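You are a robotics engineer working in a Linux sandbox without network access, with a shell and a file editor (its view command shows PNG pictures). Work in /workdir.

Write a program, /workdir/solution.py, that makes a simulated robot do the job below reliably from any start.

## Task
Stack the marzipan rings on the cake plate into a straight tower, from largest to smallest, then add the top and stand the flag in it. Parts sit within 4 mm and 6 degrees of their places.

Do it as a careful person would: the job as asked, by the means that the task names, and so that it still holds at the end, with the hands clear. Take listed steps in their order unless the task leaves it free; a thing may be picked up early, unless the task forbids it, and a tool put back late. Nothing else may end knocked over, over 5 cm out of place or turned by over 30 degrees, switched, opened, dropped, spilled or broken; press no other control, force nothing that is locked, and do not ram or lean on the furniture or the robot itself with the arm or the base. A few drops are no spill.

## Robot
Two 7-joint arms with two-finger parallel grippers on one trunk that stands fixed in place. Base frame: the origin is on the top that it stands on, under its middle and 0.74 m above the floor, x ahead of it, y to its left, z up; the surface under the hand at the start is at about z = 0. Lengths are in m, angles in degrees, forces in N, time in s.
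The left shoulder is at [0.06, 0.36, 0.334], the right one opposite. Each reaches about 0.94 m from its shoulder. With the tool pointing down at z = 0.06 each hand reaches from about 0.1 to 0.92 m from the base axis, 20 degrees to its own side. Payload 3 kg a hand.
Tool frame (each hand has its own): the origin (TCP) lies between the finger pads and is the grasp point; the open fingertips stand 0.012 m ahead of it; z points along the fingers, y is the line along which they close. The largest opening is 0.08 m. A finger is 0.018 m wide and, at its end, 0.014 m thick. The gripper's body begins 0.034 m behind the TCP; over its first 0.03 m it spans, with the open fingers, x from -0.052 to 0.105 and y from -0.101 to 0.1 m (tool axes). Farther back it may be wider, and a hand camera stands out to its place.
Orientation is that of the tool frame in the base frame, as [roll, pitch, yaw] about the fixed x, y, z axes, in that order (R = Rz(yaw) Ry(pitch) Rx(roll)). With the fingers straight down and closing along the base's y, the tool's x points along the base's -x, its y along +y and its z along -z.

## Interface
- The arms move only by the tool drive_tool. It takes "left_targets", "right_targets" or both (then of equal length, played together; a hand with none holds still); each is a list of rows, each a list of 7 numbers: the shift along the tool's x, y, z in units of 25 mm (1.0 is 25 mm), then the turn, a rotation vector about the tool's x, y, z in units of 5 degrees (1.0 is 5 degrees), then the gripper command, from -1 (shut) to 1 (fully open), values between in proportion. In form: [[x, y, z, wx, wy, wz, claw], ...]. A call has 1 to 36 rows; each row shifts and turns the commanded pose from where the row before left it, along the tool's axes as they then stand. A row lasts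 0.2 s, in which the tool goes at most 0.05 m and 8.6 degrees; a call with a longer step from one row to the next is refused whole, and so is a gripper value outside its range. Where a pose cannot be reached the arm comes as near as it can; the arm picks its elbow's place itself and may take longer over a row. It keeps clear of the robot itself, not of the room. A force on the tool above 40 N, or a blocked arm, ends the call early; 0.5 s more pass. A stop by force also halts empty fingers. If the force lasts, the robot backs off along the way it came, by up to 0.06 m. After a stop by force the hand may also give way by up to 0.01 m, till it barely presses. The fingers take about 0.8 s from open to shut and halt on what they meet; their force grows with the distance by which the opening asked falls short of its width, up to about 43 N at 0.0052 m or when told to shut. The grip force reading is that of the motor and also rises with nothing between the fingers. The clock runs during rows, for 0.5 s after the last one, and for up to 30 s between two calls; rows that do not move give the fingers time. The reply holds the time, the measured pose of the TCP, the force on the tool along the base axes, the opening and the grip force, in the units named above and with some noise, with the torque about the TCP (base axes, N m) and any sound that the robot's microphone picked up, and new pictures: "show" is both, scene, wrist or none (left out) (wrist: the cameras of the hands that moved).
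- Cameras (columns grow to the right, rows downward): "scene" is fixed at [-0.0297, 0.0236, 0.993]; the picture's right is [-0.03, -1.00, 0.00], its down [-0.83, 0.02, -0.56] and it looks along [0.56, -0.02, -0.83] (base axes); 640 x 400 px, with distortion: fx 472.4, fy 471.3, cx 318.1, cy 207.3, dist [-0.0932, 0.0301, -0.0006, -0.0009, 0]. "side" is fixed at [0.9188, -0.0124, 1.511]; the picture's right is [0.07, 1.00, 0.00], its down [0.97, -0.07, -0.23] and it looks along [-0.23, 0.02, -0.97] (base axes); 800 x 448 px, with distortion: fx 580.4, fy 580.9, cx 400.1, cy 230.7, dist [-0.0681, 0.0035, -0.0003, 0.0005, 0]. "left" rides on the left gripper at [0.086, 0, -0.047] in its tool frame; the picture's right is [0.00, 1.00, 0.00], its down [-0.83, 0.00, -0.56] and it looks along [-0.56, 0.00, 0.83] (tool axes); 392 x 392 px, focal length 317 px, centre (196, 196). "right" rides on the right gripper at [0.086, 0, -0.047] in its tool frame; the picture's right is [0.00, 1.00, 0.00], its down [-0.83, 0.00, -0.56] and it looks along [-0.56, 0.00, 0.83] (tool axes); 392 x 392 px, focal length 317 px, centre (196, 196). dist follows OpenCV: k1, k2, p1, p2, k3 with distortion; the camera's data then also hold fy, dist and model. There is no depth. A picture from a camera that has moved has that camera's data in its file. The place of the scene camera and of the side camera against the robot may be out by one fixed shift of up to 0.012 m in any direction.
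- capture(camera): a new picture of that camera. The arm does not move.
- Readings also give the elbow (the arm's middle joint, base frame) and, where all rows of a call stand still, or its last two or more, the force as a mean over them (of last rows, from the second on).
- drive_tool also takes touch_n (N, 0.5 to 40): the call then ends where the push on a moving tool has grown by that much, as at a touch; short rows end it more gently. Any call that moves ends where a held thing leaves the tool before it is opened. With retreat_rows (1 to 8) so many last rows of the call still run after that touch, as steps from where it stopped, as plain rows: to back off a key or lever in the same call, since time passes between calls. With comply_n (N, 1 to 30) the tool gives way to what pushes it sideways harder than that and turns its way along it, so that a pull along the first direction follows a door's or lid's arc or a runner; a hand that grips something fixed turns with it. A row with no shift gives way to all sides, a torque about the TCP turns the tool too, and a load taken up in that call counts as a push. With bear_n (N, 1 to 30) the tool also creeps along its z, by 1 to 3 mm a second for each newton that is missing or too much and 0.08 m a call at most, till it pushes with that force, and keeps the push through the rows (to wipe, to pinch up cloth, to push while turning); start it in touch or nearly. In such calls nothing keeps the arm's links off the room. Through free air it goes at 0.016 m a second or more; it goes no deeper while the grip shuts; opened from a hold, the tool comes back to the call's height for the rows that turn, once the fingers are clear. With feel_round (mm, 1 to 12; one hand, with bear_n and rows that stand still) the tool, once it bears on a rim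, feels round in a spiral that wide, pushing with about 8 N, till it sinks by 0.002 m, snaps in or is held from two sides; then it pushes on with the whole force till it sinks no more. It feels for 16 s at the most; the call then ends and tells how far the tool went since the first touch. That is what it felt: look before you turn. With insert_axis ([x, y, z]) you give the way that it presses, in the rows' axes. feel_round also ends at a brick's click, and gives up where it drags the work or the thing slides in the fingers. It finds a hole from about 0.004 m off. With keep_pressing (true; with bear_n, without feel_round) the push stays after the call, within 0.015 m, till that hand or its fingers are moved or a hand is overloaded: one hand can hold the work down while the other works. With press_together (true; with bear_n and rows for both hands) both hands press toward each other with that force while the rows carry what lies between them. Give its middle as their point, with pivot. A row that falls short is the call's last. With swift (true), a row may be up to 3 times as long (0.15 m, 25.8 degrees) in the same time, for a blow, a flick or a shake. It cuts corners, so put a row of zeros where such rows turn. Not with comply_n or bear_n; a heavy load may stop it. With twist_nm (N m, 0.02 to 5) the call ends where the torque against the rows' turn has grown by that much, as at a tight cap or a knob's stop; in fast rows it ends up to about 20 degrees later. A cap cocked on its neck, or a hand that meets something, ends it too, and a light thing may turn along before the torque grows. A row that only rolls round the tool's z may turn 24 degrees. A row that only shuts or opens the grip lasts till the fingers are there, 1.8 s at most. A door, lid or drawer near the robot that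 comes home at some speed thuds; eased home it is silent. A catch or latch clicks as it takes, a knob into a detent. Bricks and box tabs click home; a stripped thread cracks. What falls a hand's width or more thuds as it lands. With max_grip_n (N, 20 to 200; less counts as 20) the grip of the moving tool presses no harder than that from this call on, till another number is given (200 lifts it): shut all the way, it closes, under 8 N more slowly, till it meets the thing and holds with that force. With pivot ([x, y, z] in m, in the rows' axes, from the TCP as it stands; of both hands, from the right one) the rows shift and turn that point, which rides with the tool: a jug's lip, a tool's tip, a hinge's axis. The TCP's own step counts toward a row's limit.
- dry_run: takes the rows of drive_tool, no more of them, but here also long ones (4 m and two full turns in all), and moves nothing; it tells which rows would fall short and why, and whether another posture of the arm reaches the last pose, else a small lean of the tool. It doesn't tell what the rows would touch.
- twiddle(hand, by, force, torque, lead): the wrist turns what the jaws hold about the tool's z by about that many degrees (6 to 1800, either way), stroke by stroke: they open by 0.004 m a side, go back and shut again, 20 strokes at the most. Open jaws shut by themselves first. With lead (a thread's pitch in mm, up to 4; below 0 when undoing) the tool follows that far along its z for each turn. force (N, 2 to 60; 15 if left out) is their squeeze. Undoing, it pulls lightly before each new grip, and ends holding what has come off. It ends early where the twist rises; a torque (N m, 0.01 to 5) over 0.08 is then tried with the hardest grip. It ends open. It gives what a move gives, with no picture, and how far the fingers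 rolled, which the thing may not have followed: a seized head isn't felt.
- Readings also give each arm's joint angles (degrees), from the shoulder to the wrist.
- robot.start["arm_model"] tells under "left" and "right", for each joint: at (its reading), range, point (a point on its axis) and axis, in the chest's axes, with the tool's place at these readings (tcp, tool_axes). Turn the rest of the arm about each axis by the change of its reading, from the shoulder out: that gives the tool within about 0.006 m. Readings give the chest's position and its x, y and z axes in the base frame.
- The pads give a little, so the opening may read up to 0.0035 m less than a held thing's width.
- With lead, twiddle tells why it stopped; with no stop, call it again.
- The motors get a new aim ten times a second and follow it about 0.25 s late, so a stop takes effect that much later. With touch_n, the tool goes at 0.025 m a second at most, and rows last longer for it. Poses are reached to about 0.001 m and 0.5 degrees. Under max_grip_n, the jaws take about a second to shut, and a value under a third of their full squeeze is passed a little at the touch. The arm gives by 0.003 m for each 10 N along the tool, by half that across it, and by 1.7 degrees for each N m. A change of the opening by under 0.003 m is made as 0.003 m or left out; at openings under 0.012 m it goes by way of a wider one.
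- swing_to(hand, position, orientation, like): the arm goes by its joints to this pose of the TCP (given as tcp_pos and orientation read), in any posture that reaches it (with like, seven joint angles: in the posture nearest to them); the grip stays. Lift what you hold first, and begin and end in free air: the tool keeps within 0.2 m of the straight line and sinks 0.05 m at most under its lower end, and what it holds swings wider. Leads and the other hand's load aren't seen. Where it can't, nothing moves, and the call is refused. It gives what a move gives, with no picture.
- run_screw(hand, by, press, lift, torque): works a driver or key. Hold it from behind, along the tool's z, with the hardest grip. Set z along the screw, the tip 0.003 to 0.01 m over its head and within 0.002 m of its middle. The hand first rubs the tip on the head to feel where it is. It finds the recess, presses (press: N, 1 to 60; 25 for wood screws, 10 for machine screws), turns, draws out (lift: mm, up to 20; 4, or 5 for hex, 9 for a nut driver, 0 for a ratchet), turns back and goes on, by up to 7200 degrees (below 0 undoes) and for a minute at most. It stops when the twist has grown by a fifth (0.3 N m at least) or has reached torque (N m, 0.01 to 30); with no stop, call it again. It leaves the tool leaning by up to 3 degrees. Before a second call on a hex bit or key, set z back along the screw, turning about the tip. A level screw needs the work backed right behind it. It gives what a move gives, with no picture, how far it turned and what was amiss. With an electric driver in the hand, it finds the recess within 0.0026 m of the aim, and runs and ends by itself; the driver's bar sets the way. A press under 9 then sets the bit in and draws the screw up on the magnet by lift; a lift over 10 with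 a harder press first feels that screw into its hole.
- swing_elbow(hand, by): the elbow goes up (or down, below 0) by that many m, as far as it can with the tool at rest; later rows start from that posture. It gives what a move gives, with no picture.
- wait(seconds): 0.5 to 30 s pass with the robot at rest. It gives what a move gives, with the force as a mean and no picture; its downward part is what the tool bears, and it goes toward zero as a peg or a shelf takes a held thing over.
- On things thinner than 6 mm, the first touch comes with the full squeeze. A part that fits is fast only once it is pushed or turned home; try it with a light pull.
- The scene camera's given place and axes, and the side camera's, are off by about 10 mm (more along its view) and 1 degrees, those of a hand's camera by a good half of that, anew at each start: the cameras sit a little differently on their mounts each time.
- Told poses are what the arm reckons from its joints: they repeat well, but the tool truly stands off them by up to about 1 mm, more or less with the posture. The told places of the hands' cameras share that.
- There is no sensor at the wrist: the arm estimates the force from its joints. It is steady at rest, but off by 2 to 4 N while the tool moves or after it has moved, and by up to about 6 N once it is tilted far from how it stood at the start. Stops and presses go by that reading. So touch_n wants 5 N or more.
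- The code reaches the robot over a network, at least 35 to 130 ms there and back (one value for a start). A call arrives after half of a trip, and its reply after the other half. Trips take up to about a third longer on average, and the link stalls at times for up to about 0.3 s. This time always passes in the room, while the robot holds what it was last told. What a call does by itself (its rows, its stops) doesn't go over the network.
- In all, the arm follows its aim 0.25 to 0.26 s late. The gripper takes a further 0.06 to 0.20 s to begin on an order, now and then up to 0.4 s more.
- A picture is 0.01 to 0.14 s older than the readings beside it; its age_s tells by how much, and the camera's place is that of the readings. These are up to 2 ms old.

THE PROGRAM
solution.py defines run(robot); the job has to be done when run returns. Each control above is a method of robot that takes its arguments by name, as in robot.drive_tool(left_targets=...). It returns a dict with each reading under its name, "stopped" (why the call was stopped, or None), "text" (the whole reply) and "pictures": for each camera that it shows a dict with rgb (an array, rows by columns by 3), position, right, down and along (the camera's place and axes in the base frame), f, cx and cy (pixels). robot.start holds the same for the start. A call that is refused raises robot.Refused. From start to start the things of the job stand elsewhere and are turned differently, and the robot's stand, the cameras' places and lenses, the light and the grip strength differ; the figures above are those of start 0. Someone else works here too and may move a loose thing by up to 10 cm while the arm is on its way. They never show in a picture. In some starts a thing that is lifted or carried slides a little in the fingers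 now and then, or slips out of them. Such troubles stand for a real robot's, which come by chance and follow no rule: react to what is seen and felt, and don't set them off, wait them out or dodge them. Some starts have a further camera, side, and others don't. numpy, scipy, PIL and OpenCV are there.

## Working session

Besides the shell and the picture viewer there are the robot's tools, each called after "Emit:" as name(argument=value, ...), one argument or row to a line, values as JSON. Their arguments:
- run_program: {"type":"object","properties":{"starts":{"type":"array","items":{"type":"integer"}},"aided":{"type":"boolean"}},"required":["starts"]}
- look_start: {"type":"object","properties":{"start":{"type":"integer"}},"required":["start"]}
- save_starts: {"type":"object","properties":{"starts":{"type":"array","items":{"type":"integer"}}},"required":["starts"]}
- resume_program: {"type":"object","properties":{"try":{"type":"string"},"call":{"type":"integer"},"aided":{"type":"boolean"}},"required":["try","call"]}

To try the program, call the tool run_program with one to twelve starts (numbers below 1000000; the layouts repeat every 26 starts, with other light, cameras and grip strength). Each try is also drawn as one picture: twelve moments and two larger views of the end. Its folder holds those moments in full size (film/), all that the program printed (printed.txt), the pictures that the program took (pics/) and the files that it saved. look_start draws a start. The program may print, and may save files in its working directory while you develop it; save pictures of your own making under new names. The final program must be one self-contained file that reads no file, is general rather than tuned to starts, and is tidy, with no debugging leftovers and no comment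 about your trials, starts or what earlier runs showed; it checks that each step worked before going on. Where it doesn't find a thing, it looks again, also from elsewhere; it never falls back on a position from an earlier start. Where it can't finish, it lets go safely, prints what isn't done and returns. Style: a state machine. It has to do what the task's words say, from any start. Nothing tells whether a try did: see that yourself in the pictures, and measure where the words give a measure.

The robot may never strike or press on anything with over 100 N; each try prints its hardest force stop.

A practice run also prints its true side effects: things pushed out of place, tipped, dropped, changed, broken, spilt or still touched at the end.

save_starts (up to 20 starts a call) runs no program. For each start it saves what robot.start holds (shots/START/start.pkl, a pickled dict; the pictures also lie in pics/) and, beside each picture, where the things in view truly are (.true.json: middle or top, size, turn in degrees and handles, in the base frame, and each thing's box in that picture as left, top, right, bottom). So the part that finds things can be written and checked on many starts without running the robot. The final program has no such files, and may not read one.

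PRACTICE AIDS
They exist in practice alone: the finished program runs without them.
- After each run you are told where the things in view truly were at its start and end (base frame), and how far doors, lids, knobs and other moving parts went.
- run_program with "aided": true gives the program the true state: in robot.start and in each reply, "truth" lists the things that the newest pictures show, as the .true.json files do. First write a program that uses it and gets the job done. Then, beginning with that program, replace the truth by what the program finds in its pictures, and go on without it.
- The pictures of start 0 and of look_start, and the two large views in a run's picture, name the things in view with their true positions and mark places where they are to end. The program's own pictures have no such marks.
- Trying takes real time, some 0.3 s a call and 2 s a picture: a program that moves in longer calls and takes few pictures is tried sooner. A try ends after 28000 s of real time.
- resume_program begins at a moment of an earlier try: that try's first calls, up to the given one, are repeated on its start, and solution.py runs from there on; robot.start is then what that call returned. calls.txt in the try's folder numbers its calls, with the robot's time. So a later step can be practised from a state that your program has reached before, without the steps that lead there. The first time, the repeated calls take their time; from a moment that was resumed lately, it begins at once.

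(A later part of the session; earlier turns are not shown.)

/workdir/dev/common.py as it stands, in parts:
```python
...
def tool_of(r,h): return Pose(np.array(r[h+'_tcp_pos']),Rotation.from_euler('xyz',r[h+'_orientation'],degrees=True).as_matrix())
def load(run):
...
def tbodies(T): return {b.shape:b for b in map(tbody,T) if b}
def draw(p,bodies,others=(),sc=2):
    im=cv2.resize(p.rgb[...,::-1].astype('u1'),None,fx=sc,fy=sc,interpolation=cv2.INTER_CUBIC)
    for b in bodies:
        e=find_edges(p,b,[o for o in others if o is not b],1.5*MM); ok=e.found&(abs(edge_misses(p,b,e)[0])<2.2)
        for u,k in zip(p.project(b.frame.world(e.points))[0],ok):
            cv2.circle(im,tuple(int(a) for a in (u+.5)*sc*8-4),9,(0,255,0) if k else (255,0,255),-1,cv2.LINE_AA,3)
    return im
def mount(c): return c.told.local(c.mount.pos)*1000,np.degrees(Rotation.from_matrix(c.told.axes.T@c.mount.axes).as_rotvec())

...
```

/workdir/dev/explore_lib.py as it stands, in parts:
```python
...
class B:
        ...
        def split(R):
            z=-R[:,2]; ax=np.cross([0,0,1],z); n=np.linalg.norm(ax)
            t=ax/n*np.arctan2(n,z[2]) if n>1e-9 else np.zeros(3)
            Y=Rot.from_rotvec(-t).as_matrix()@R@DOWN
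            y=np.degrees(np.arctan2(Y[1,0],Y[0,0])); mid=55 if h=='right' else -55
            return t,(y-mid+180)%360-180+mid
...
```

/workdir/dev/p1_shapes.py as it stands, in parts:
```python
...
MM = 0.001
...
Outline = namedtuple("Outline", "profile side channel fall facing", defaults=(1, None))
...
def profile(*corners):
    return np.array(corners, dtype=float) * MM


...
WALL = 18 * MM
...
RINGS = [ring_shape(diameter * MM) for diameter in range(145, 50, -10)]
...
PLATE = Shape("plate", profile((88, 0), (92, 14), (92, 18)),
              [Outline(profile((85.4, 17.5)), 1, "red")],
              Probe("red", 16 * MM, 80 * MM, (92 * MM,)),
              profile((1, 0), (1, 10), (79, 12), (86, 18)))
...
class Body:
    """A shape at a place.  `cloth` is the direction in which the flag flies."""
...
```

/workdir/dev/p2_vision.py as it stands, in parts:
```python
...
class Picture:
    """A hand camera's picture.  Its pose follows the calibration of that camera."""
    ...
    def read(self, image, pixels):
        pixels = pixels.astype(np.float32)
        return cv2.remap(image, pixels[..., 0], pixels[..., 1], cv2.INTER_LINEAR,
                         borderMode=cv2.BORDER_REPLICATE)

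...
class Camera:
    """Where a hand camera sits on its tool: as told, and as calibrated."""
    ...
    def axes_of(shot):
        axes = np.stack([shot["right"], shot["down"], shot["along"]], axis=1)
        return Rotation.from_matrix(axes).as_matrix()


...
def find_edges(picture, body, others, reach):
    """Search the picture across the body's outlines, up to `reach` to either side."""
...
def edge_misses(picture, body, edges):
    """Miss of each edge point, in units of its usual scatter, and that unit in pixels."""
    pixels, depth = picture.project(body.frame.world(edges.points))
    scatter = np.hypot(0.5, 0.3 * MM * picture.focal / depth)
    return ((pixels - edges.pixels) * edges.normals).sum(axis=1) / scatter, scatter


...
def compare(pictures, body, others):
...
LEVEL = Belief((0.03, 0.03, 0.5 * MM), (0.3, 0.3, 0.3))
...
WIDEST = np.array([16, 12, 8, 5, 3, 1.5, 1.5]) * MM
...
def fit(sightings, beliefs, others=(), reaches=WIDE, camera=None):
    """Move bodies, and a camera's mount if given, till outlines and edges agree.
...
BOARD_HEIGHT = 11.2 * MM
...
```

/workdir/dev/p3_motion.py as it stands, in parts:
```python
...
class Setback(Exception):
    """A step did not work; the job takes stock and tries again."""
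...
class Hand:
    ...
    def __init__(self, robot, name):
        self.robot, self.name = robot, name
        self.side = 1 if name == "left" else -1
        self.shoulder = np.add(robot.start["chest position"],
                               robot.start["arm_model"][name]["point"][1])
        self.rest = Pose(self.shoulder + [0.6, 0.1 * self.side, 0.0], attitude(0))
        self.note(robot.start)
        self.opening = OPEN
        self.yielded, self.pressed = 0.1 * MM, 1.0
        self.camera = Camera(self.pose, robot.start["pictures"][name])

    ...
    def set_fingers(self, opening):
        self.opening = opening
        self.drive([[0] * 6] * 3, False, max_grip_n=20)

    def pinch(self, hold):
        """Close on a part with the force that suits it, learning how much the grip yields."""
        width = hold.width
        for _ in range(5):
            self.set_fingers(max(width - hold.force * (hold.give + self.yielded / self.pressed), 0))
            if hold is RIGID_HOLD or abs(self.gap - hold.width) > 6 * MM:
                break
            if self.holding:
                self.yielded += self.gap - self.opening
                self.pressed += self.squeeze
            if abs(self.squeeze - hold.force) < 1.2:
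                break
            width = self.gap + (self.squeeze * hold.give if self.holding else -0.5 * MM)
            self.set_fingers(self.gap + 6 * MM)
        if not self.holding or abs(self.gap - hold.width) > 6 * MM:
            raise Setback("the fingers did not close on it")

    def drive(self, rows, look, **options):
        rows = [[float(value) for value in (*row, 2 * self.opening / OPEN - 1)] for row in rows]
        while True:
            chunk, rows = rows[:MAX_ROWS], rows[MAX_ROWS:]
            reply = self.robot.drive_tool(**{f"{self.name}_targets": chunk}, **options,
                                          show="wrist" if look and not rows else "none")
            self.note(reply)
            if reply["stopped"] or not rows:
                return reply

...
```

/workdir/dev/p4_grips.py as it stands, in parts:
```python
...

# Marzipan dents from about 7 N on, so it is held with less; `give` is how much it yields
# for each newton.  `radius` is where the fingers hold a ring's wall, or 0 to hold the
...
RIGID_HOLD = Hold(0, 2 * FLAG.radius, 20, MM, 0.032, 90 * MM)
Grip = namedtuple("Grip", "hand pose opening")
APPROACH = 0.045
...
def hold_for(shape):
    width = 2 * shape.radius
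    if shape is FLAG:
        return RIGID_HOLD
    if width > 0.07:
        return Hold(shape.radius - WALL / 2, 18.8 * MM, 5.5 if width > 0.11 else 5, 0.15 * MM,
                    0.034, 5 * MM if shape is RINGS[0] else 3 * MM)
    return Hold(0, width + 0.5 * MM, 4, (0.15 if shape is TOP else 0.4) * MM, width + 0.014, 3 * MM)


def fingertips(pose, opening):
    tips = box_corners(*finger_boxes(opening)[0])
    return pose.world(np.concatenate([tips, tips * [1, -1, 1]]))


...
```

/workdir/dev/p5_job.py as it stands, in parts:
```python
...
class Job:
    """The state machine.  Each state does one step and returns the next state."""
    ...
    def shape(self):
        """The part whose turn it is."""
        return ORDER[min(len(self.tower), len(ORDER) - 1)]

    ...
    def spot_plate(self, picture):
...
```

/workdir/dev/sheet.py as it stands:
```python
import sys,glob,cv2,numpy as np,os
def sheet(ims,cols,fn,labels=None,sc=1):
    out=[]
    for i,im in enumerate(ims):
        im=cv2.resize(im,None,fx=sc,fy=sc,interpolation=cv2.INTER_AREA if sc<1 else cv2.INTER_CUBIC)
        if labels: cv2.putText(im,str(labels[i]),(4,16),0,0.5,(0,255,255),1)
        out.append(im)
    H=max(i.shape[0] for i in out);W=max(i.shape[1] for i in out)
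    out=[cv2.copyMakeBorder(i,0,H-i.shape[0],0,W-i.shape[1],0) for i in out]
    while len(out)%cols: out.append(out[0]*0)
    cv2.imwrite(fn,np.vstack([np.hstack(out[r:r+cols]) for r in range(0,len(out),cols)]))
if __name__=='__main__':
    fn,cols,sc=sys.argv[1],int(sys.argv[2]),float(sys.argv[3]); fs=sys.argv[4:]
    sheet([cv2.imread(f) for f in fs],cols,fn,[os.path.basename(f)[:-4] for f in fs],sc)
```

Emit:
run_program(
  starts=[0,2,3,4,8,13,17,25],
)

```text
start 0: the program ran to its end; ended at 318 s after 102 calls; force stops 0; side effects: none; picture: runs/012_start0/film.png
truly, at the start (base frame, m): blue-rimmed cake plate middle [0.465, -0.006, 0.02], turned 90.0 degrees; marzipan ring middle [0.384, -0.417, 0.018], turned 97.0 degrees; marzipan ring middle [0.42, 0.179, 0.02], turned 90.0 degrees; marzipan ring middle [0.649, -0.418, 0.018], turned 159.0 degrees; marzipan ring middle [0.337, 0.388, 0.018], turned 23.0 degrees; marzipan ring middle [0.399, -0.197, 0.02], turned -11.0 degrees; marzipan ring middle [0.541, 0.434, 0.017], turned -63.0 degrees; marzipan ring middle [0.517, -0.171, 0.02], turned -93.0 degrees; marzipan ring middle [0.586, 0.223, 0.02], turned 90.0 degrees; marzipan ring middle [0.659, -0.161, 0.02], turned -85.0 degrees; marzipan ring middle [0.675, 0.15, 0.02], turned 128.0 degrees; marzipan top middle [0.657, -0.069, 0.024], turned -156.0 degrees; cake flag middle [0.635, 0.064, 0.064], turned 90.0 degrees; cake board middle [0.51, -0.006, 0.013], turned 90.0 degrees
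truly, at the end (base frame, m): blue-rimmed cake plate middle [0.465, -0.006, 0.02], turned 90.0 degrees; marzipan ring middle [0.383, -0.417, 0.018], turned 97.0 degrees; marzipan ring middle [0.42, 0.179, 0.02], turned 90.0 degrees; marzipan ring middle [0.649, -0.418, 0.018], turned 159.0 degrees; marzipan ring middle [0.337, 0.389, 0.017], turned 23.0 degrees; marzipan ring middle [0.399, -0.197, 0.02], turned -11.0 degrees; marzipan ring middle [0.541, 0.434, 0.017], turned -63.0 degrees; marzipan ring middle [0.517, -0.171, 0.02], turned -93.0 degrees; marzipan ring middle [0.585, 0.223, 0.02], turned 90.0 degrees; marzipan ring middle [0.659, -0.161, 0.02], turned -85.0 degrees; marzipan ring middle [0.675, 0.15, 0.02], turned 129.0 degrees; marzipan top middle [0.657, -0.069, 0.024], turned -155.0 degrees; cake flag middle [0.635, 0.064, 0.064], turned 90.0 degrees; cake board middle [0.51, -0.006, 0.013], turned 90.0 degrees

start 2: the program ran to its end; ended at 311 s after 101 calls; force stops 0; side effects: none; picture: runs/012_start2/film.png
truly, at the start (base frame, m): blue-rimmed cake plate middle [0.479, -0.021, 0.02], turned 90.0 degrees; marzipan ring middle [0.39, -0.403, 0.02], turned 104.0 degrees; marzipan ring middle [0.435, 0.164, 0.02], turned 90.0 degrees; marzipan ring middle [0.642, -0.45, 0.02], turned 106.0 degrees; marzipan ring middle [0.494, 0.415, 0.018], turned -136.0 degrees; marzipan ring middle [0.429, -0.233, 0.02], turned -16.0 degrees; marzipan ring middle [0.648, 0.363, 0.02], turned -9.0 degrees; marzipan ring middle [0.6, -0.245, 0.02], turned -2.0 degrees; marzipan ring middle [0.576, 0.229, 0.02], turned -178.0 degrees; marzipan ring middle [0.648, -0.147, 0.02], turned 90.0 degrees; marzipan ring middle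 [0.679, 0.151, 0.02], turned -18.0 degrees; marzipan top middle [0.591, 0.107, 0.024], turned 83.0 degrees; cake flag middle [0.65, 0.049, 0.064], turned 90.0 degrees; cake board middle [0.524, -0.021, 0.013], turned 90.0 degrees; ring cake leaflet middle [0.228, -0.038, 0.133], turned 87.0 degrees
truly, at the end (base frame, m): blue-rimmed cake plate middle [0.479, -0.021, 0.02], turned 90.0 degrees; marzipan ring middle [0.39, -0.403, 0.02], turned 104.0 degrees; marzipan ring middle [0.435, 0.164, 0.02], turned 90.0 degrees; marzipan ring middle [0.642, -0.45, 0.02], turned 106.0 degrees; marzipan ring middle [0.494, 0.416, 0.018], turned -136.0 degrees; marzipan ring middle [0.429, -0.234, 0.02], turned -16.0 degrees; marzipan ring middle [0.648, 0.363, 0.02], turned -9.0 degrees; marzipan ring middle [0.6, -0.246, 0.02], turned -2.0 degrees; marzipan ring middle [0.575, 0.228, 0.02], turned -178.0 degrees; marzipan ring middle [0.649, -0.146, 0.02], turned 90.0 degrees; marzipan ring middle [0.679, 0.151, 0.02], turned -17.0 degrees; marzipan top middle [0.591, 0.107, 0.024], turned 83.0 degrees; cake flag middle [0.65, 0.049, 0.064], turned 90.0 degrees; cake board middle [0.524, -0.021, 0.013], turned 90.0 degrees; ring cake leaflet middle [0.228, -0.038, 0.133], turned 87.0 degrees; long mould side middle [0.5, 0.223, -0.357], turned -90.0 degrees

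start 3: the program ran to its end; ended at 310 s after 101 calls; force stops 0; side effects: none; picture: runs/012_start3/film.png
truly, at the start (base frame, m): blue-rimmed cake plate middle [0.471, 0.07, 0.02], turned 90.0 degrees; marzipan ring middle [0.471, -0.343, 0.02], turned -168.0 degrees; marzipan ring middle [0.427, 0.255, 0.02], turned 90.0 degrees; marzipan ring middle [0.645, -0.296, 0.02], turned 7.0 degrees; marzipan ring middle [0.368, 0.415, 0.02], turned -162.0 degrees; marzipan ring middle [0.416, -0.11, 0.02], turned 90.0 degrees; marzipan ring middle [0.602, 0.493, 0.02], turned 180.0 degrees; marzipan ring middle [0.571, -0.135, 0.02], turned 90.0 degrees; marzipan ring middle [0.592, 0.3, 0.02], turned 90.0 degrees; marzipan ring middle [0.677, -0.137, 0.02], turned -18.0 degrees; marzipan ring middle [0.576, 0.212, 0.02], turned 23.0 degrees; marzipan top middle [0.641, 0.072, 0.024], turned 156.0 degrees; cake flag middle [0.641, 0.141, 0.064], turned 90.0 degrees; cake board middle [0.516, 0.07, 0.013], turned 90.0 degrees; ring cake leaflet middle [0.186, -0.002, 0.133], turned 97.0 degrees
truly, at the end (base frame, m): blue-rimmed cake plate middle [0.471, 0.07, 0.02], turned 90.0 degrees; marzipan ring middle [0.471, -0.343, 0.02], turned -168.0 degrees; marzipan ring middle [0.427, 0.255, 0.02], turned 90.0 degrees; marzipan ring middle [0.645, -0.296, 0.02], turned 7.0 degrees; marzipan ring middle [0.368, 0.415, 0.02], turned -162.0 degrees; marzipan ring middle [0.416, -0.11, 0.02], turned 90.0 degrees; marzipan ring middle [0.602, 0.493, 0.02], turned 180.0 degrees; marzipan ring middle [0.571, -0.135, 0.02], turned 90.0 degrees; marzipan ring middle [0.593, 0.299, 0.02], turned 92.0 degrees; marzipan ring middle [0.677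, -0.138, 0.02], turned -19.0 degrees; marzipan ring middle [0.575, 0.212, 0.02], turned 22.0 degrees; marzipan top middle [0.641, 0.072, 0.024], turned 156.0 degrees; cake flag middle [0.641, 0.141, 0.064], turned 90.0 degrees; cake board middle [0.516, 0.07, 0.013], turned 90.0 degrees

start 4: the program ran to its end; ended at 308 s after 100 calls; force stops 0; side effects: none; picture: runs/012_start4/film.png
truly, at the start (base frame, m): blue-rimmed cake plate middle [0.524, 0.01, 0.02], turned 90.0 degrees; marzipan ring middle [0.476, -0.418, 0.02], turned -18.0 degrees; marzipan ring middle [0.489, 0.206, 0.02], turned 2.0 degrees; marzipan ring middle [0.687, -0.423, 0.019], turned -126.0 degrees; marzipan ring middle [0.418, 0.408, 0.019], turned 85.0 degrees; marzipan ring middle [0.465, -0.219, 0.02], turned -82.0 degrees; marzipan ring middle [0.593, 0.36, 0.02], turned -162.0 degrees; marzipan ring middle [0.61, -0.178, 0.02], turned -57.0 degrees; marzipan ring middle [0.695, 0.24, 0.02], turned 7.0 degrees; marzipan ring middle [0.746, -0.206, 0.018], turned -27.0 degrees; marzipan ring middle [0.713, 0.0, 0.02], turned -20.0 degrees; marzipan top middle [0.733, -0.075, 0.024], turned -73.0 degrees; cake flag middle [0.694, 0.082, 0.064], turned 90.0 degrees; cake board middle [0.569, 0.01, 0.013], turned 90.0 degrees; ring cake leaflet middle [0.245, 0.055, 0.133], turned 95.0 degrees
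truly, at the end (base frame, m): blue-rimmed cake plate middle [0.524, 0.01, 0.02], turned 90.0 degrees; marzipan ring middle [0.476, -0.418, 0.02], turned -18.0 degrees; marzipan ring middle [0.489, 0.206, 0.02], turned 2.0 degrees; marzipan ring middle [0.687, -0.423, 0.019], turned -126.0 degrees; marzipan ring middle [0.417, 0.409, 0.019], turned 85.0 degrees; marzipan ring middle [0.465, -0.219, 0.02], turned -82.0 degrees; marzipan ring middle [0.593, 0.36, 0.02], turned -162.0 degrees; marzipan ring middle [0.61, -0.178, 0.02], turned -57.0 degrees; marzipan ring middle [0.694, 0.239, 0.02], turned 7.0 degrees; marzipan ring middle [0.748, -0.207, 0.017], turned -26.0 degrees; marzipan ring middle [0.714, 0.0, 0.02], turned -19.0 degrees; marzipan top middle [0.733, -0.075, 0.024], turned -72.0 degrees; cake flag middle [0.694, 0.082, 0.064], turned 90.0 degrees; cake board middle [0.569, 0.01, 0.013], turned 90.0 degrees

start 8: the program ran to its end; ended at 322 s after 102 calls; force stops 0; side effects: none; picture: runs/012_start8/film.png
truly, at the start (base frame, m): blue-rimmed cake plate middle [0.471, -0.012, 0.02], turned 11.0 degrees; marzipan ring middle [0.382, -0.407, 0.017], turned 88.0 degrees; marzipan ring middle [0.459, 0.213, 0.02], turned 5.0 degrees; marzipan ring middle [0.638, -0.421, 0.02], turned -135.0 degrees; marzipan ring middle [0.445, 0.381, 0.02], turned -60.0 degrees; marzipan ring middle [0.43, -0.187, 0.02], turned 91.0 degrees; marzipan ring middle [0.642, 0.339, 0.02], turned -21.0 degrees; marzipan ring middle [0.585, -0.209, 0.02], turned 91.0 degrees; marzipan ring middle [0.598, 0.226, 0.02], turned 91.0 degrees; marzipan ring middle [0.695, -0.135, 0.02], turned -174.0 degrees; marzipan ring middle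 [0.594, 0.145, 0.02], turned -175.0 degrees; marzipan top middle [0.665, -0.054, 0.024], turned 144.0 degrees; cake flag middle [0.651, 0.068, 0.064], turned 91.0 degrees; cake board middle [0.527, -0.005, 0.013], turned 91.0 degrees; ring cake leaflet middle [0.186, -0.028, 0.133], turned 92.0 degrees
truly, at the end (base frame, m): blue-rimmed cake plate middle [0.471, -0.012, 0.02], turned 11.0 degrees; marzipan ring middle [0.382, -0.408, 0.017], turned 88.0 degrees; marzipan ring middle [0.459, 0.213, 0.02], turned 5.0 degrees; marzipan ring middle [0.638, -0.421, 0.02], turned -135.0 degrees; marzipan ring middle [0.445, 0.381, 0.02], turned -60.0 degrees; marzipan ring middle [0.43, -0.187, 0.02], turned 91.0 degrees; marzipan ring middle [0.642, 0.339, 0.02], turned -21.0 degrees; marzipan ring middle [0.585, -0.209, 0.02], turned 91.0 degrees; marzipan ring middle [0.599, 0.226, 0.02], turned 91.0 degrees; marzipan ring middle [0.695, -0.135, 0.02], turned -175.0 degrees; marzipan ring middle [0.594, 0.145, 0.02], turned -174.0 degrees; marzipan top middle [0.665, -0.054, 0.024], turned 144.0 degrees; cake flag middle [0.651, 0.068, 0.064], turned 91.0 degrees; cake board middle [0.527, -0.005, 0.013], turned 91.0 degrees

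start 13: the program ran to its end; ended at 333 s after 103 calls; force stops 0; side effects: none; picture: runs/012_start13/film.png
truly, at the start (base frame, m): blue-rimmed cake plate middle [0.52, 0.005, 0.02], turned 90.0 degrees; marzipan ring middle [0.48, -0.335, 0.02], turned 90.0 degrees; marzipan ring middle [0.475, 0.19, 0.02], turned 90.0 degrees; marzipan ring middle [0.693, -0.342, 0.02], turned -123.0 degrees; marzipan ring middle [0.402, 0.361, 0.02], turned 10.0 degrees; marzipan ring middle [0.465, -0.175, 0.02], turned 90.0 degrees; marzipan ring middle [0.603, 0.415, 0.02], turned 72.0 degrees; marzipan ring middle [0.62, -0.2, 0.02], turned 90.0 degrees; marzipan ring middle [0.623, 0.267, 0.02], turned -172.0 degrees; marzipan ring middle [0.725, -0.195, 0.02], turned -79.0 degrees; marzipan ring middle [0.72, 0.182, 0.02], turned -179.0 degrees; marzipan top middle [0.684, 0.001, 0.024], turned -113.0 degrees; cake flag middle [0.69, 0.076, 0.064], turned 90.0 degrees; cake board middle [0.565, 0.005, 0.013], turned 90.0 degrees; ring cake leaflet middle [0.245, -0.052, 0.133], turned 100.0 degrees
truly, at the end (base frame, m): blue-rimmed cake plate middle [0.52, 0.005, 0.02], turned 90.0 degrees; marzipan ring middle [0.48, -0.335, 0.02], turned 90.0 degrees; marzipan ring middle [0.475, 0.19, 0.02], turned 90.0 degrees; marzipan ring middle [0.693, -0.342, 0.02], turned -123.0 degrees; marzipan ring middle [0.402, 0.361, 0.02], turned 10.0 degrees; marzipan ring middle [0.465, -0.175, 0.02], turned 90.0 degrees; marzipan ring middle [0.603, 0.415, 0.02], turned 72.0 degrees; marzipan ring middle [0.62, -0.2, 0.02], turned 90.0 degrees; marzipan ring middle [0.622, 0.267, 0.02], turned -172.0 degrees; marzipan ring middle [0.724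, -0.194, 0.02], turned -79.0 degrees; marzipan ring middle [0.718, 0.182, 0.02], turned 180.0 degrees; marzipan top middle [0.683, 0.001, 0.024], turned -114.0 degrees; cake flag middle [0.69, 0.076, 0.064], turned 90.0 degrees; cake board middle [0.565, 0.005, 0.013], turned 90.0 degrees; ring cake leaflet middle [0.245, -0.052, 0.133], turned 100.0 degrees

start 17: the program ran to its end; ended at 316 s after 101 calls; force stops 0; side effects: none; picture: runs/012_start17/film.png
truly, at the start (base frame, m): blue-rimmed cake plate middle [0.52, -0.003, 0.02], turned 88.0 degrees; marzipan ring middle [0.398, -0.355, 0.02], turned -79.0 degrees; marzipan ring middle [0.48, 0.183, 0.02], turned 88.0 degrees; marzipan ring middle [0.628, -0.406, 0.02], turned 91.0 degrees; marzipan ring middle [0.474, 0.416, 0.02], turned 174.0 degrees; marzipan ring middle [0.474, -0.199, 0.02], turned 91.0 degrees; marzipan ring middle [0.634, 0.36, 0.02], turned 53.0 degrees; marzipan ring middle [0.614, -0.211, 0.02], turned 88.0 degrees; marzipan ring middle [0.609, 0.219, 0.02], turned -179.0 degrees; marzipan ring middle [0.686, -0.133, 0.02], turned 88.0 degrees; marzipan ring middle [0.708, 0.245, 0.02], turned -7.0 degrees; marzipan top middle [0.648, 0.125, 0.024], turned -18.0 degrees; cake flag middle [0.692, 0.063, 0.064], turned 88.0 degrees; cake board middle [0.565, -0.004, 0.013], turned 88.0 degrees; ring cake leaflet middle [0.229, 0.053, 0.133], turned 81.0 degrees
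truly, at the end (base frame, m): blue-rimmed cake plate middle [0.52, -0.003, 0.02], turned 88.0 degrees; marzipan ring middle [0.398, -0.355, 0.02], turned -79.0 degrees; marzipan ring middle [0.48, 0.183, 0.02], turned 88.0 degrees; marzipan ring middle [0.628, -0.406, 0.02], turned 91.0 degrees; marzipan ring middle [0.474, 0.416, 0.02], turned 174.0 degrees; marzipan ring middle [0.474, -0.199, 0.02], turned 91.0 degrees; marzipan ring middle [0.634, 0.36, 0.02], turned 53.0 degrees; marzipan ring middle [0.614, -0.211, 0.02], turned 88.0 degrees; marzipan ring middle [0.609, 0.219, 0.02], turned -179.0 degrees; marzipan ring middle [0.686, -0.133, 0.02], turned 89.0 degrees; marzipan ring middle [0.708, 0.245, 0.02], turned -6.0 degrees; marzipan top middle [0.648, 0.126, 0.024], turned -18.0 degrees; cake flag middle [0.692, 0.063, 0.064], turned 88.0 degrees; cake board middle [0.565, -0.004, 0.013], turned 88.0 degrees; ring cake leaflet middle [0.229, 0.053, 0.133], turned 81.0 degrees

start 25: the program ran to its end; ended at 491 s after 160 calls; force stops 0; side effects: none; picture: runs/012_start25/film.png
truly, at the start (base frame, m): blue-rimmed cake plate middle [0.465, -0.052, 0.02], turned 91.0 degrees; marzipan ring middle [0.371, -0.413, 0.02], turned 165.0 degrees; marzipan ring middle [0.417, 0.132, 0.02], turned 91.0 degrees; marzipan ring middle [0.591, -0.426, 0.02], turned -178.0 degrees; marzipan ring middle [0.428, 0.35, 0.02], turned 85.0 degrees; marzipan ring middle [0.443, -0.24, 0.02], turned -16.0 degrees; marzipan ring middle [0.577, 0.349, 0.02], turned -88.0 degrees; marzipan ring middle [0.625, -0.284, 0.02], turned 179.0 degrees; marzipan ring middle [0.581, 0.18, 0.02], turned 91.0 degrees; marzipan ring middle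 [0.637, -0.174, 0.02], turned 91.0 degrees; marzipan ring middle [0.675, 0.118, 0.02], turned -105.0 degrees; marzipan top middle [0.578, 0.095, 0.024], turned -143.0 degrees; cake flag middle [0.634, 0.022, 0.064], turned 91.0 degrees; cake board middle [0.51, -0.051, 0.013], turned 91.0 degrees; ring cake leaflet middle [0.189, 0.02, 0.133], turned 96.0 degrees
truly, at the end (base frame, m): blue-rimmed cake plate middle [0.465, -0.052, 0.02], turned 91.0 degrees; marzipan ring middle [0.371, -0.413, 0.02], turned 165.0 degrees; marzipan ring middle [0.417, 0.132, 0.02], turned 91.0 degrees; marzipan ring middle [0.591, -0.426, 0.02], turned -178.0 degrees; marzipan ring middle [0.428, 0.35, 0.02], turned 85.0 degrees; marzipan ring middle [0.443, -0.24, 0.02], turned -16.0 degrees; marzipan ring middle [0.577, 0.349, 0.02], turned -88.0 degrees; marzipan ring middle [0.625, -0.284, 0.02], turned 179.0 degrees; marzipan ring middle [0.581, 0.18, 0.02], turned 91.0 degrees; marzipan ring middle [0.637, -0.174, 0.02], turned 91.0 degrees; marzipan ring middle [0.675, 0.118, 0.02], turned -105.0 degrees; marzipan top middle [0.578, 0.095, 0.024], turned -143.0 degrees; cake flag middle [0.634, 0.022, 0.064], turned 91.0 degrees
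145 mm ring: the views of the plate disagree
145 mm ring: the views of the plate disagree
145 mm ring: the views of the plate disagree
145 mm ring: the views of the plate disagree
145 mm ring: the views of the plate disagree
145 mm ring: the views of the plate disagree
145 mm ring: the views of the plate disagree
145 mm ring: the views of the plate disagree
145 mm ring: the views of the plate disagree
145 mm ring: the views of the plate disagree
145 mm ring: the views of the plate disagree
145 mm ring: the views of the plate disagree
145 mm ring: the views of the plate disagree
145 mm ring: the views of the plate disagree
145 mm ring: the views of the plate disagree
145 mm ring: the views of the plate disagree
145 mm ring: the views of the plate disagree
145 mm ring: the views of the plate disagree
145 mm ring: the views of the plate disagree
145 mm ring: the views of the plate disagree
145 mm ring: the views of the plate disagree
145 mm ring: the views of the plate disagree
145 mm ring: the views of the plate disagree
145 mm ring: the views of the plate disagree
145 mm ring: the views of the plate disagree
Not done: 145 mm ring, 135 mm ring, 125 mm ring, 115 mm ring, 105 mm ring, 95 mm ring, 85 mm ring, 75 mm ring, 65 mm ring, 55 mm ring, top, flag
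```

```bash
cd /workdir && python3 - <<'EOF'
import pickle,numpy as np,os
for s in (0, 2, 3, 4, 8, 13, 17, 25):
    f=f'runs/012_start{s}/grip.pkl'
    if not os.path.exists(f): continue
    d=pickle.load(open(f,'rb'))
    print('== start',s)
    for tag in ('w75','a65','a55','top'):
        print(tag,' | '.join(f"{x[1]:.1f}: "+' '.join(f"{y[3]:.1f},{y[4]:.0f}"+('!' if y[5] else '') for y in (d[i],d[i+1],d[i+3])) for i,x in enumerate(d) if x[0]==tag))
EOF
```

```text
== start 0
w75 14.8: 17.3,18 17.3,18 17.3,17 | 14.8: 17.3,18 17.3,18 17.3,18 | 0.0: 17.3,18 17.3,18 17.3,18
a65 57.0: 59.3,19 59.3,20 59.3,19 | 57.0: 59.3,20 59.1,20 59.1,20 | 54.0: 59.1,20 59.1,20 59.1,20 | 0.0: 59.3,18 59.3,18 59.3,18
a55 47.5: 50.0,17 49.8,17 49.8,17 | 47.5: 49.4,17 49.4,18 49.4,17 | 45.0: 49.4,16 49.6,17 49.6,17 | 0.0: 49.4,18 49.4,18 49.4,17
top 36.5: 38.2,13 38.2,13 38.2,13 | 36.5: 38.2,12 38.2,13 38.2,12 | 0.0: 37.6,19 37.6,19 37.6,20
== start 2
w75 14.8: 17.8,13 17.8,12 17.5,12 | 14.8: 17.5,13 17.5,14 17.5,13 | 0.0: 17.5,16 17.5,16 17.5,16
a65 57.0: 60.2,13 60.2,14 60.2,14 | 57.0: 60.5,13 60.5,13 60.5,14 | 54.0: 59.8,16 59.8,16 59.8,16 | 0.0: 59.8,16 59.8,16 59.8,16
a55 47.5: 50.8,15 50.8,15 50.8,15 | 47.5: 50.8,16 50.8,16 50.8,16 | 45.0: 50.8,16 50.8,16 50.8,16 | 0.0: 50.4,16 50.4,16 50.4,16
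top 36.5: 39.2,12 39.2,12 39.2,12 | 36.5: 39.2,13 39.2,12 39.2,13 | 0.0: 38.8,16 38.8,16 38.8,16
== start 3
w75 14.8: 17.7,12 17.7,13 17.7,11 | 14.8: 17.9,11 17.9,10 17.7,10 | 0.0: 17.3,16 17.3,17 17.3,16
a65 57.0: 60.2,12 60.0,12 60.0,12 | 57.0: 60.2,12 60.2,12 60.2,11 | 54.0: 59.3,17 59.3,17 59.3,17 | 0.0: 59.5,17 59.3,16 59.3,16
a55 47.5: 51.2,12 51.2,12 51.2,12 | 47.5: 51.2,13 51.2,12 51.2,12 | 45.0: 50.7,16 50.7,17 50.7,16 | 0.0: 50.7,16 50.7,17 50.7,17
top 36.5: 38.6,9 38.6,9 38.6,9 | 36.5: 38.8,7 38.8,7 38.8,7 | 0.0: 37.7,17 37.7,17 37.7,17
== start 4
w75 14.8: 17.5,15 17.5,15 17.5,15 | 14.8: 17.9,17 17.5,16 17.5,16 | 0.0: 17.5,16 17.5,17 17.5,18
a65 57.0: 60.5,18 60.5,17 60.5,17 | 57.0: 60.5,18 60.1,18 60.1,18 | 54.0: 60.5,16 60.5,16 60.5,16 | 0.0: 60.1,17 60.1,17 60.1,17
a55 47.5: 50.3,16 50.3,16 50.3,17 | 47.5: 50.3,16 50.3,16 50.3,16 | 45.0: 50.3,17 49.9,17 49.9,17 | 0.0: 50.3,18 49.9,17 49.9,18
top 36.5: 38.6,14 38.6,14 38.6,14 | 36.5: 39.0,13 39.0,13 39.0,14 | 0.0: 38.6,17 38.6,17 38.6,17
== start 8
w75 14.8: 17.3,19 17.2,20 17.2,19 | 14.8: 17.3,18 17.3,17 17.3,18 | 0.0: 17.4,17 17.3,17 17.3,17
a65 57.0: 59.7,16 59.5,16 59.5,16 | 57.0: 59.5,16 59.5,17 59.5,16 | 54.0: 59.2,18 59.0,17 59.0,18 | 0.0: 58.6,18 58.5,18 58.5,18
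a55 47.5: 50.3,19 50.3,18 50.3,18 | 47.5: 50.3,18 50.3,18 50.3,18 | 45.0: 50.3,18 50.3,18 50.3,18 | 0.0: 50.1,19 50.1,19 50.1,20
top 36.5: 38.4,11 38.4,12 38.4,11 | 36.5: 38.0,13 38.0,13 38.0,14 | 0.0: 36.9,18 36.9,18 36.9,17
== start 13
w75 14.8: 17.5,18 17.5,18 17.5,18 | 14.8: 17.7,18 17.7,18 17.5,18 | 0.0: 17.5,20 17.5,20 17.5,20
a65 57.0: 59.9,19 59.9,18 59.9,19 | 57.0: 60.0,16 60.0,17 60.0,17 | 54.0: 60.0,18 59.9,18 59.9,18 | 0.0: 59.7,20 59.7,18 59.7,18
a55 47.5: 50.5,18 50.5,17 50.5,17 | 47.5: 50.5,17 50.5,17 50.5,16 | 45.0: 50.5,16 50.5,17 50.5,17 | 0.0: 50.2,20 50.2,20 50.2,20
top 36.5: 38.4,11 38.4,12 38.4,12 | 36.5: 38.2,11 38.2,11 38.2,11 | 0.0: 37.2,16 36.5,18 36.5,18
== start 17
w75 14.8: 17.6,13 17.6,13 17.6,13 | 14.8: 17.6,14 17.6,13 17.6,13 | 0.0: 17.4,19 17.4,19 17.2,18
a65 57.0: 60.1,18 60.1,17 60.1,18 | 57.0: 60.5,14 60.5,14 60.5,14 | 54.0: 60.1,18 59.8,18 59.8,18 | 0.0: 59.8,18 59.8,18 59.8,18
a55 47.5: 50.8,14 50.8,14 50.8,14 | 47.5: 50.8,14 50.8,14 50.8,14 | 45.0: 50.2,19 50.2,19 50.2,19 | 0.0: 50.2,19 50.2,18 50.2,19
top 36.5: 39.3,12 39.3,12 39.3,12 | 36.5: 39.3,12 39.3,12 39.3,12 | 0.0: 38.9,17 38.9,17 38.9,17
```

```bash
cd /workdir && python3 - <<'EOF'
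def sub(path, old, new):
    s=open(path).read(); assert s.count(old)==1,(path,old,s.count(old)); open(path,'w').write(s.replace(old,new))
s=open('dev/p3_motion.py').read()
a=s.index('    def pinch(self'); b=s.index('    def drive(self')
s=s[:a]+'''    def pinch(self, hold):
        """Close on a part.  The jaws only hold steady while well short of the opening asked."""
        self.set_fingers(hold.width - hold.squeeze)
        if self.opening > 0.01 and (self.squeeze < 4 or self.gap - self.opening < 1.2 * MM):
            self.set_fingers(self.opening - 3.2 * MM)
        if not self.holding or not -8 * MM < self.gap - hold.width < 4 * MM:
            raise Setback("the fingers did not close on it")

'''+s[b:]
s=s.replace('''        self.yielded, self.pressed = 0.1 * MM, 1.0
''','')
open('dev/p3_motion.py','w').write(s)
s=open('dev/p4_grips.py').read()
a=s.index('# Marzipan dents'); b=s.index('Grip = namedtuple')
s=s[:a]+'''# Marzipan is soft, so the fingers are asked to close only `squeeze` past its width.
# `radius` is where the fingers hold a ring's wall, or 0 to hold the part across.
# `tips` is the height of the fingertips above the part's underside.
Hold = namedtuple("Hold", "radius width squeeze opening tips")
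'''+s[b:]
a=s.index('        return RIGID_HOLD'); b=s.index('def fingertips')
s=s[:a]+'''        return Hold(0, width, width, 0.032, 90 * MM)
    if width > 0.07:
        return Hold(shape.radius - WALL / 2, WALL, 3 * MM, 0.034,
                    5 * MM if shape is RINGS[0] else 3 * MM)
    return Hold(0, width, 5.5 * MM, width + 0.014, 3 * MM)


'''+s[b:]
open('dev/p4_grips.py','w').write(s)
EOF
cat > /tmp/c1.py <<'EOF'
exec(open('/workdir/dev/common.py').read())
class R: pass
run=sys.argv[1]
st,cams,P=load(run)
r=R(); r.start=st; J=Job(r)
P5=P[:5]; cam=P5[0].camera
J.spot_plate(P5[0]); plate=J.plate; print(plate.pos, tbodies(P5[0].truth)[PLATE].pos)
ims=[draw(p,[plate],sc=1) for p in P5]
fit([(p,plate) for p in P5],{plate:LEVEL},(),WIDEST,cam)
print(plate.pos,mount(cam),[(round(m.share,2),round(m.seen,2)) for m in (compare([p],plate,()) for p in P5)])
ims+=[draw(p,[plate],sc=1) for p in P5]
cv2.imwrite('/workdir/v/a.png',np.vstack([np.hstack(ims[:5]),np.hstack(ims[5:])]))
EOF
python3 /tmp/c1.py 009_start6
```

```text
[ 0.48 -0.03  0.01] [ 0.48 -0.03  0.01]
[ 0.48 -0.03  0.01] (array([ 0.38, -0.38, -1.47]), array([-0.35,  0.02,  1.42])) [(np.float64(0.68), 0.7), (np.float64(0.59), 0.66), (np.float64(0.81), 1.0), (np.float64(0.63), 1.0), (np.float64(1.0), 0.94)]
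```

View /workdir/v/a.png

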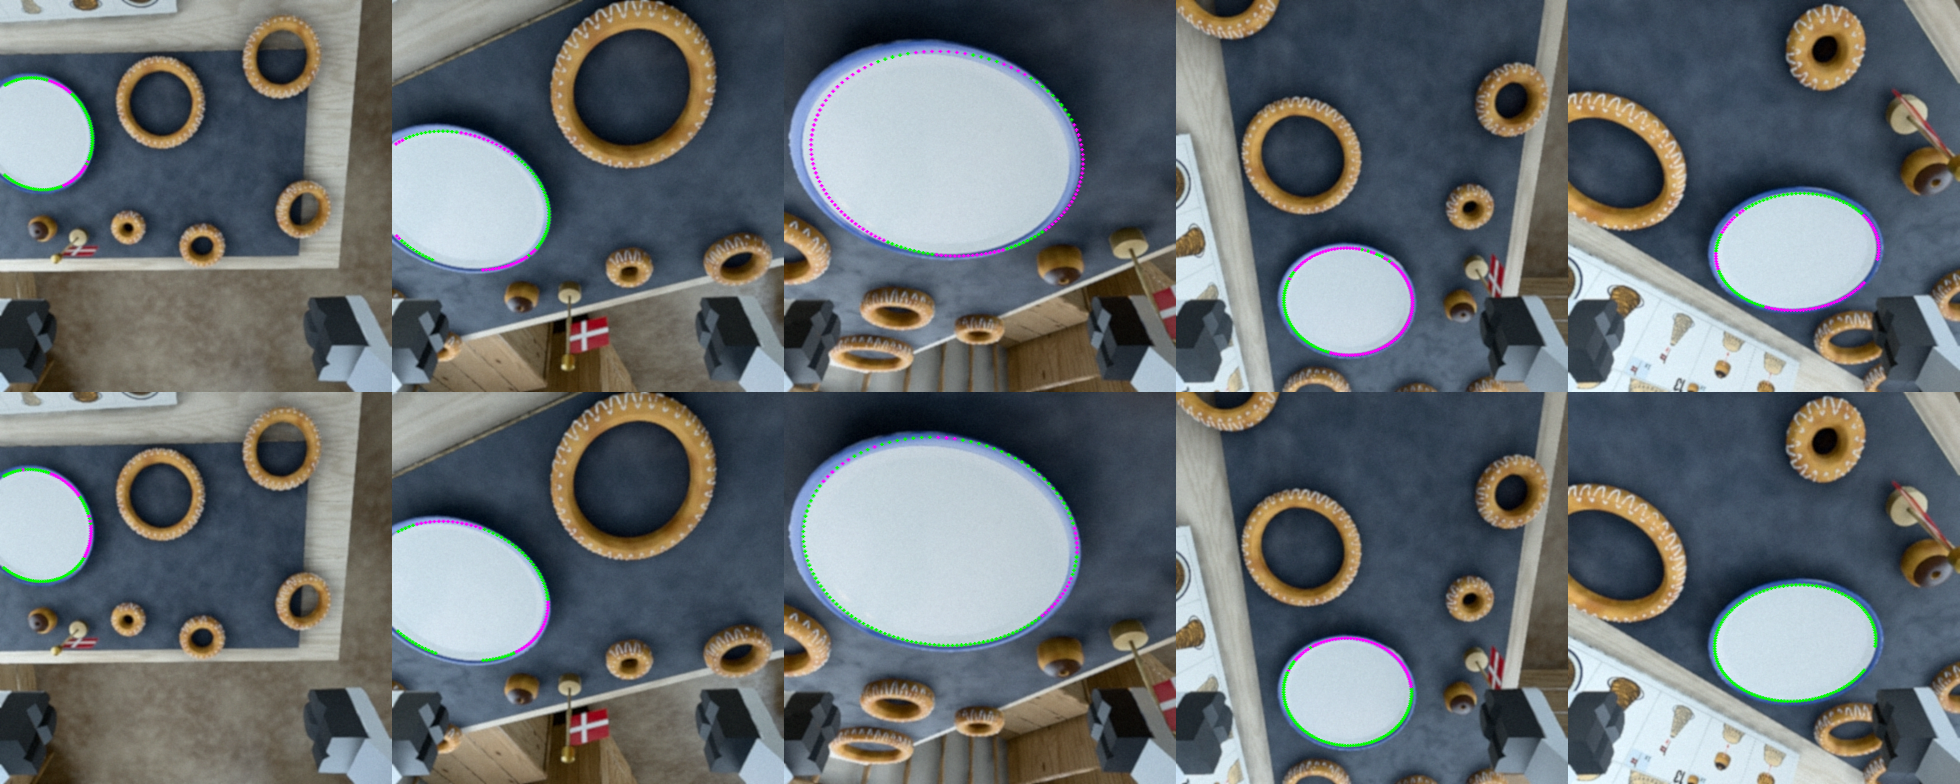

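```bash
cd /workdir && cat runs/012_start25/pics/002_left.json | head -c 900; echo; ls runs/012_start25/pics | grep png | head -30 | tr '\n' ' '; cat >> dev/common.py <<'EOF'

import json,os
def load_pics(run):
    """pictures of a run without a log, from its pics folder"""
    s=int(run.split('start')[1]); d=f'/workdir/runs/{run}/pics'
    def shot(f):
        j=json.load(open(f[:-3]+'json')); j['rgb']=cv2.imread(f)[...,::-1]; return j
    st=pickle.load(open(f'/workdir/shots/{s}/start.pkl','rb')) if os.path.exists(f'/workdir/shots/{s}/start.pkl') else None
    cams={h:Camera(tool_of(st,h),st['pictures'][h]) for h in('left','right')}
    P=[]
    for f in sorted(glob.glob(d+'/*.png'),key=lambda f:int(os.path.basename(f).split('_')[0])):
        n,h=os.path.basename(f)[:-4].split('_')
        if h in cams and int(n)>0:
            j=shot(f); c=cams[h]; ax=Camera.axes_of(j)@c.told.axes.T
            p=Picture(c,j,np.array(j['position'])-ax@c.told.pos,0.08); p.hand=h; p.n=int(n); P.append(p)
    return st,cams,P
def start_truth(s):
    T={}
    for f in glob.glob(f'/workdir/shots/{s}/pics/*.true.json'):
        d=json.load(open(f)); d=d if isinstance(d,list) else d.get('things',d)
        for o in d: T[(o['name'],round(o['size'][0],3))]=o
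    return list(T.values())
class R: pass
def new_job(st):
    r=R(); r.start=st; return Job(r)
EOF
cat > /tmp/c2.py <<'EOF'
exec(open('/workdir/dev/common.py').read())
old=Picture.channel
def channel(self,name,depth):
    if name=='white': return (1+K)*self.rgb[...,0]-K*self.rgb[...,2]
    if name=='blue': return np.ascontiguousarray(self.rgb[...,2])
    return old(self,name,depth)
Picture.channel=channel
runs=['009_start6','009_start1','009_start9','009_start0']+['012_start%d'%s for s in (2,3,4,8,13,17,25)]
for run in runs:
    st,cams,P=load_pics(run); T=tbodies(start_truth(int(run.split('start')[1])))
    for h in ('left','right'):
        P5=[p for p in P if p.hand==h][:5]
        if len(P5)<5: continue
        line=f'{run} {h[0]} '
        for K in (0,1,2):
            PLATE.outlines=[Outline(profile((85.4,17.5)),1,'white')]
            cam=P5[0].camera; cam.mount=cam.told
            plate=Body(PLATE,np.append(T[PLATE].pos[:2]+[.004,-.004],BOARD_HEIGHT))
            fit([(p,plate) for p in P5],{plate:LEVEL},(),WIDEST,cam)
            ms=[compare([p],plate,()) for p in P5]
            res=np.concatenate([edge_misses(p,plate,e)[0][e.found] for p in P5 for e in [find_edges(p,plate,(),1.5*MM)]])
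            line+=f'| min {min(m.share for m in ms):.2f} rms {res.std():.2f} mean {res.mean():.2f} d {np.round((plate.pos-T[PLATE].pos)[:2]*1000,1)} {np.round(mount(cam)[0],1)}'
        print(line)
EOF
python3 /tmp/c2.py
```

```text
{"position": [0.4682, 0.2198, 0.5292], "right": [0.0005, 1.0, 0.0019], "down": [0.9776, -0.0009, 0.2107], "along": [0.2107, 0.0017, -0.9776], "f": 317.0, "cx": 196.0, "cy": 196.0, "age_s": 0.088}
000_left.png 000_right.png 000_scene.png 000_side.png 002_left.png 003_left.png 005_left.png 006_left.png 008_left.png 010_left.png 012_left.png 013_left.png 014_left.png 016_left.png 018_left.png 020_left.png 021_left.png 022_left.png 024_left.png 026_left.png 028_left.png 029_left.png 030_left.png 032_left.png 034_left.png 036_left.png 037_left.png 038_left.png 040_left.png 042_left.png 009_start6 l | min 0.62 rms 1.46 mean 0.25 d [-3.4  3.7] [ 0.8 -0.4 -0.9]| min 0.42 rms 1.15 mean 0.34 d [-2.  2.] [ 3.5  1.5 -2.1]| min 1.00 rms 0.42 mean -0.05 d [-0.1  0.8] [ 7.3  1.9 -2.7]
009_start1 l | min 0.62 rms 0.62 mean -0.07 d [0.4 1.2] [ 3.6 -2.5  3.9]| min 0.74 rms 0.89 mean -0.31 d [0.4 1.3] [ 3.9 -2.5  3.9]| min 0.74 rms 0.75 mean -0.25 d [0.4 1.3] [ 3.9 -2.5  3.9]
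009_start1 r | min 1.00 rms 0.27 mean -0.02 d [-1.  -0.4] [ 4.7  5.2 -7.6]| min 1.00 rms 0.28 mean -0.05 d [-1.  -0.5] [ 4.6  5.2 -7.5]| min 1.00 rms 0.30 mean -0.06 d [-1.  -0.6] [ 4.6  5.1 -7.4]
009_start9 l | min 0.72 rms 0.83 mean -0.05 d [0.2 1.1] [ 1.7  0.4 -6.1]| min 0.76 rms 0.83 mean -0.14 d [0.3 1. ] [ 2.   0.3 -6.2]| min 0.89 rms 0.82 mean -0.15 d [0.4 1. ] [ 2.   0.4 -6.2]
009_start9 r | min 1.00 rms 0.34 mean 0.09 d [0.2 0.7] [0.  4.1 5.9]| min 1.00 rms 0.32 mean 0.07 d [0.3 0.6] [-0.   4.1  5.9]| min 1.00 rms 0.31 mean 0.06 d [0.3 0.6] [-0.   4.1  6. ]
009_start0 l | min 0.85 rms 0.46 mean 0.00 d [0.5 0.6] [  4.9  -1.1 -11.1]| min 0.90 rms 0.38 mean -0.02 d [0.7 0.5] [  5.2  -1.1 -10.8]| min 0.99 rms 0.40 mean -0.04 d [0.7 0.5] [  5.2  -1.  -10.9]
009_start0 r | min 1.00 rms 0.23 mean 0.06 d [-0.2 -0.7] [ -3.1   4.7 -13.7]| min 1.00 rms 0.22 mean 0.04 d [-0.2 -0.8] [ -3.1   4.7 -13.6]| min 1.00 rms 0.22 mean 0.03 d [-0.2 -0.9] [ -3.2   4.6 -13.5]
012_start2 l | min 0.70 rms 0.83 mean 0.18 d [-0.1  0.6] [ 2.1 -1.3  4.5]| min 0.84 rms 0.63 mean -0.21 d [ 0.6 -0. ] [ 4.  -0.8  3.7]| min 0.86 rms 0.54 mean -0.16 d [ 0.7 -0.1] [ 4.  -0.8  3.8]
012_start2 r | min 1.00 rms 0.31 mean 0.11 d [-1.8  1.1] [ 4.6  3.7 -0.8]| min 1.00 rms 0.29 mean 0.09 d [-1.7  1.1] [ 4.6  3.7 -0.7]| min 1.00 rms 0.28 mean 0.08 d [-1.7  1. ] [ 4.6  3.7 -0.7]
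012_start3 l | min 0.86 rms 0.79 mean 0.21 d [-0.4  0. ] [-6.9  4.2 -0.3]| min 0.90 rms 0.75 mean 0.19 d [-0.4  0. ] [-6.9  4.2 -0.3]| min 0.84 rms 0.70 mean 0.17 d [-0.3 -0. ] [-6.8  4.1 -0.4]
012_start3 r | min 1.00 rms 0.34 mean 0.09 d [-0.7  1. ] [-0.5 -0.4  6. ]| min 1.00 rms 0.32 mean 0.08 d [-0.6  1. ] [-0.5 -0.4  6.1]| min 1.00 rms 0.32 mean 0.07 d [-0.6  1. ] [-0.6 -0.4  6.1]
012_start4 l | min 0.70 rms 1.07 mean -0.04 d [-0.4  1.1] [-12.4   2.6   5.6]| min 0.80 rms 0.97 mean -0.02 d [-0.3  1.1] [-12.4   2.6   5.7]| min 0.89 rms 0.88 mean 0.03 d [-0.2  1.1] [-12.5   2.4   5.7]
012_start4 r | min 1.00 rms 0.33 mean -0.04 d [ 0.3 -1.4] [-5.7  3.  -3.2]| min 1.00 rms 0.35 mean -0.06 d [ 0.4 -1.5] [-5.8  2.9 -3.1]| min 1.00 rms 0.37 mean -0.08 d [ 0.4 -1.5] [-5.9  2.9 -3.1]
012_start8 l | min 0.76 rms 1.06 mean 0.30 d [-1.8 -0.6] [ 5.3 -9.3 -8.1]| min 0.85 rms 0.53 mean 0.03 d [-0.8 -1. ] [ 7.1 -9.  -8. ]| min 0.86 rms 0.49 mean 0.04 d [-0.8 -1. ] [ 7.1 -9.  -7.9]
012_start8 r | min 0.99 rms 0.41 mean 0.02 d [-0.   0.6] [-0.1  4.8  4. ]| min 0.99 rms 0.40 mean -0.00 d [0.  0.6] [-0.2  4.8  4. ]| min 0.99 rms 0.40 mean -0.02 d [0.  0.5] [-0.2  4.8  4.1]
012_start13 l | min 1.00 rms 0.45 mean 0.11 d [-0.9 -1.7] [  0.8   0.6 -14.3]| min 1.00 rms 0.39 mean 0.11 d [-0.9 -1.7] [  0.8   0.6 -14.3]| min 1.00 rms 0.38 mean 0.10 d [-0.9 -1.7] [  0.7   0.6 -14.3]
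012_start13 r | min 1.00 rms 0.20 mean -0.01 d [-0.5  2.1] [-2.  -4.9 -1.1]| min 1.00 rms 0.20 mean -0.02 d [-0.4  2. ] [-2.1 -5.  -1. ]| min 1.00 rms 0.22 mean -0.02 d [-0.4  2. ] [-2.1 -5.1 -0.9]
012_start17 l | min 0.89 rms 0.70 mean 0.17 d [-0.4  0.3] [-2.2  0.2 -8.7]| min 0.95 rms 0.44 mean -0.05 d [ 0.2 -0.1] [-1.1  0.1 -9.2]| min 0.96 rms 0.39 mean -0.07 d [ 0.2 -0.2] [-1.   0.2 -9.2]
012_start17 r | min 1.00 rms 0.32 mean -0.07 d [-1.1  0.6] [-4.4  3.3 -2.6]| min 1.00 rms 0.32 mean -0.09 d [-1.   0.5] [-4.5  3.3 -2.5]| min 1.00 rms 0.33 mean -0.10 d [-1.   0.4] [-4.5  3.3 -2.4]
012_start25 l | min 0.59 rms 1.13 mean 0.19 d [-2.7  2.3] [-1.5 -8.6  2.9]| min 0.66 rms 1.14 mean 0.17 d [-2.6  2.1] [-1.5 -8.6  2.8]| min 0.91 rms 0.51 mean -0.05 d [-0.2  0.8] [ 3.7 -7.6  2.5]
```

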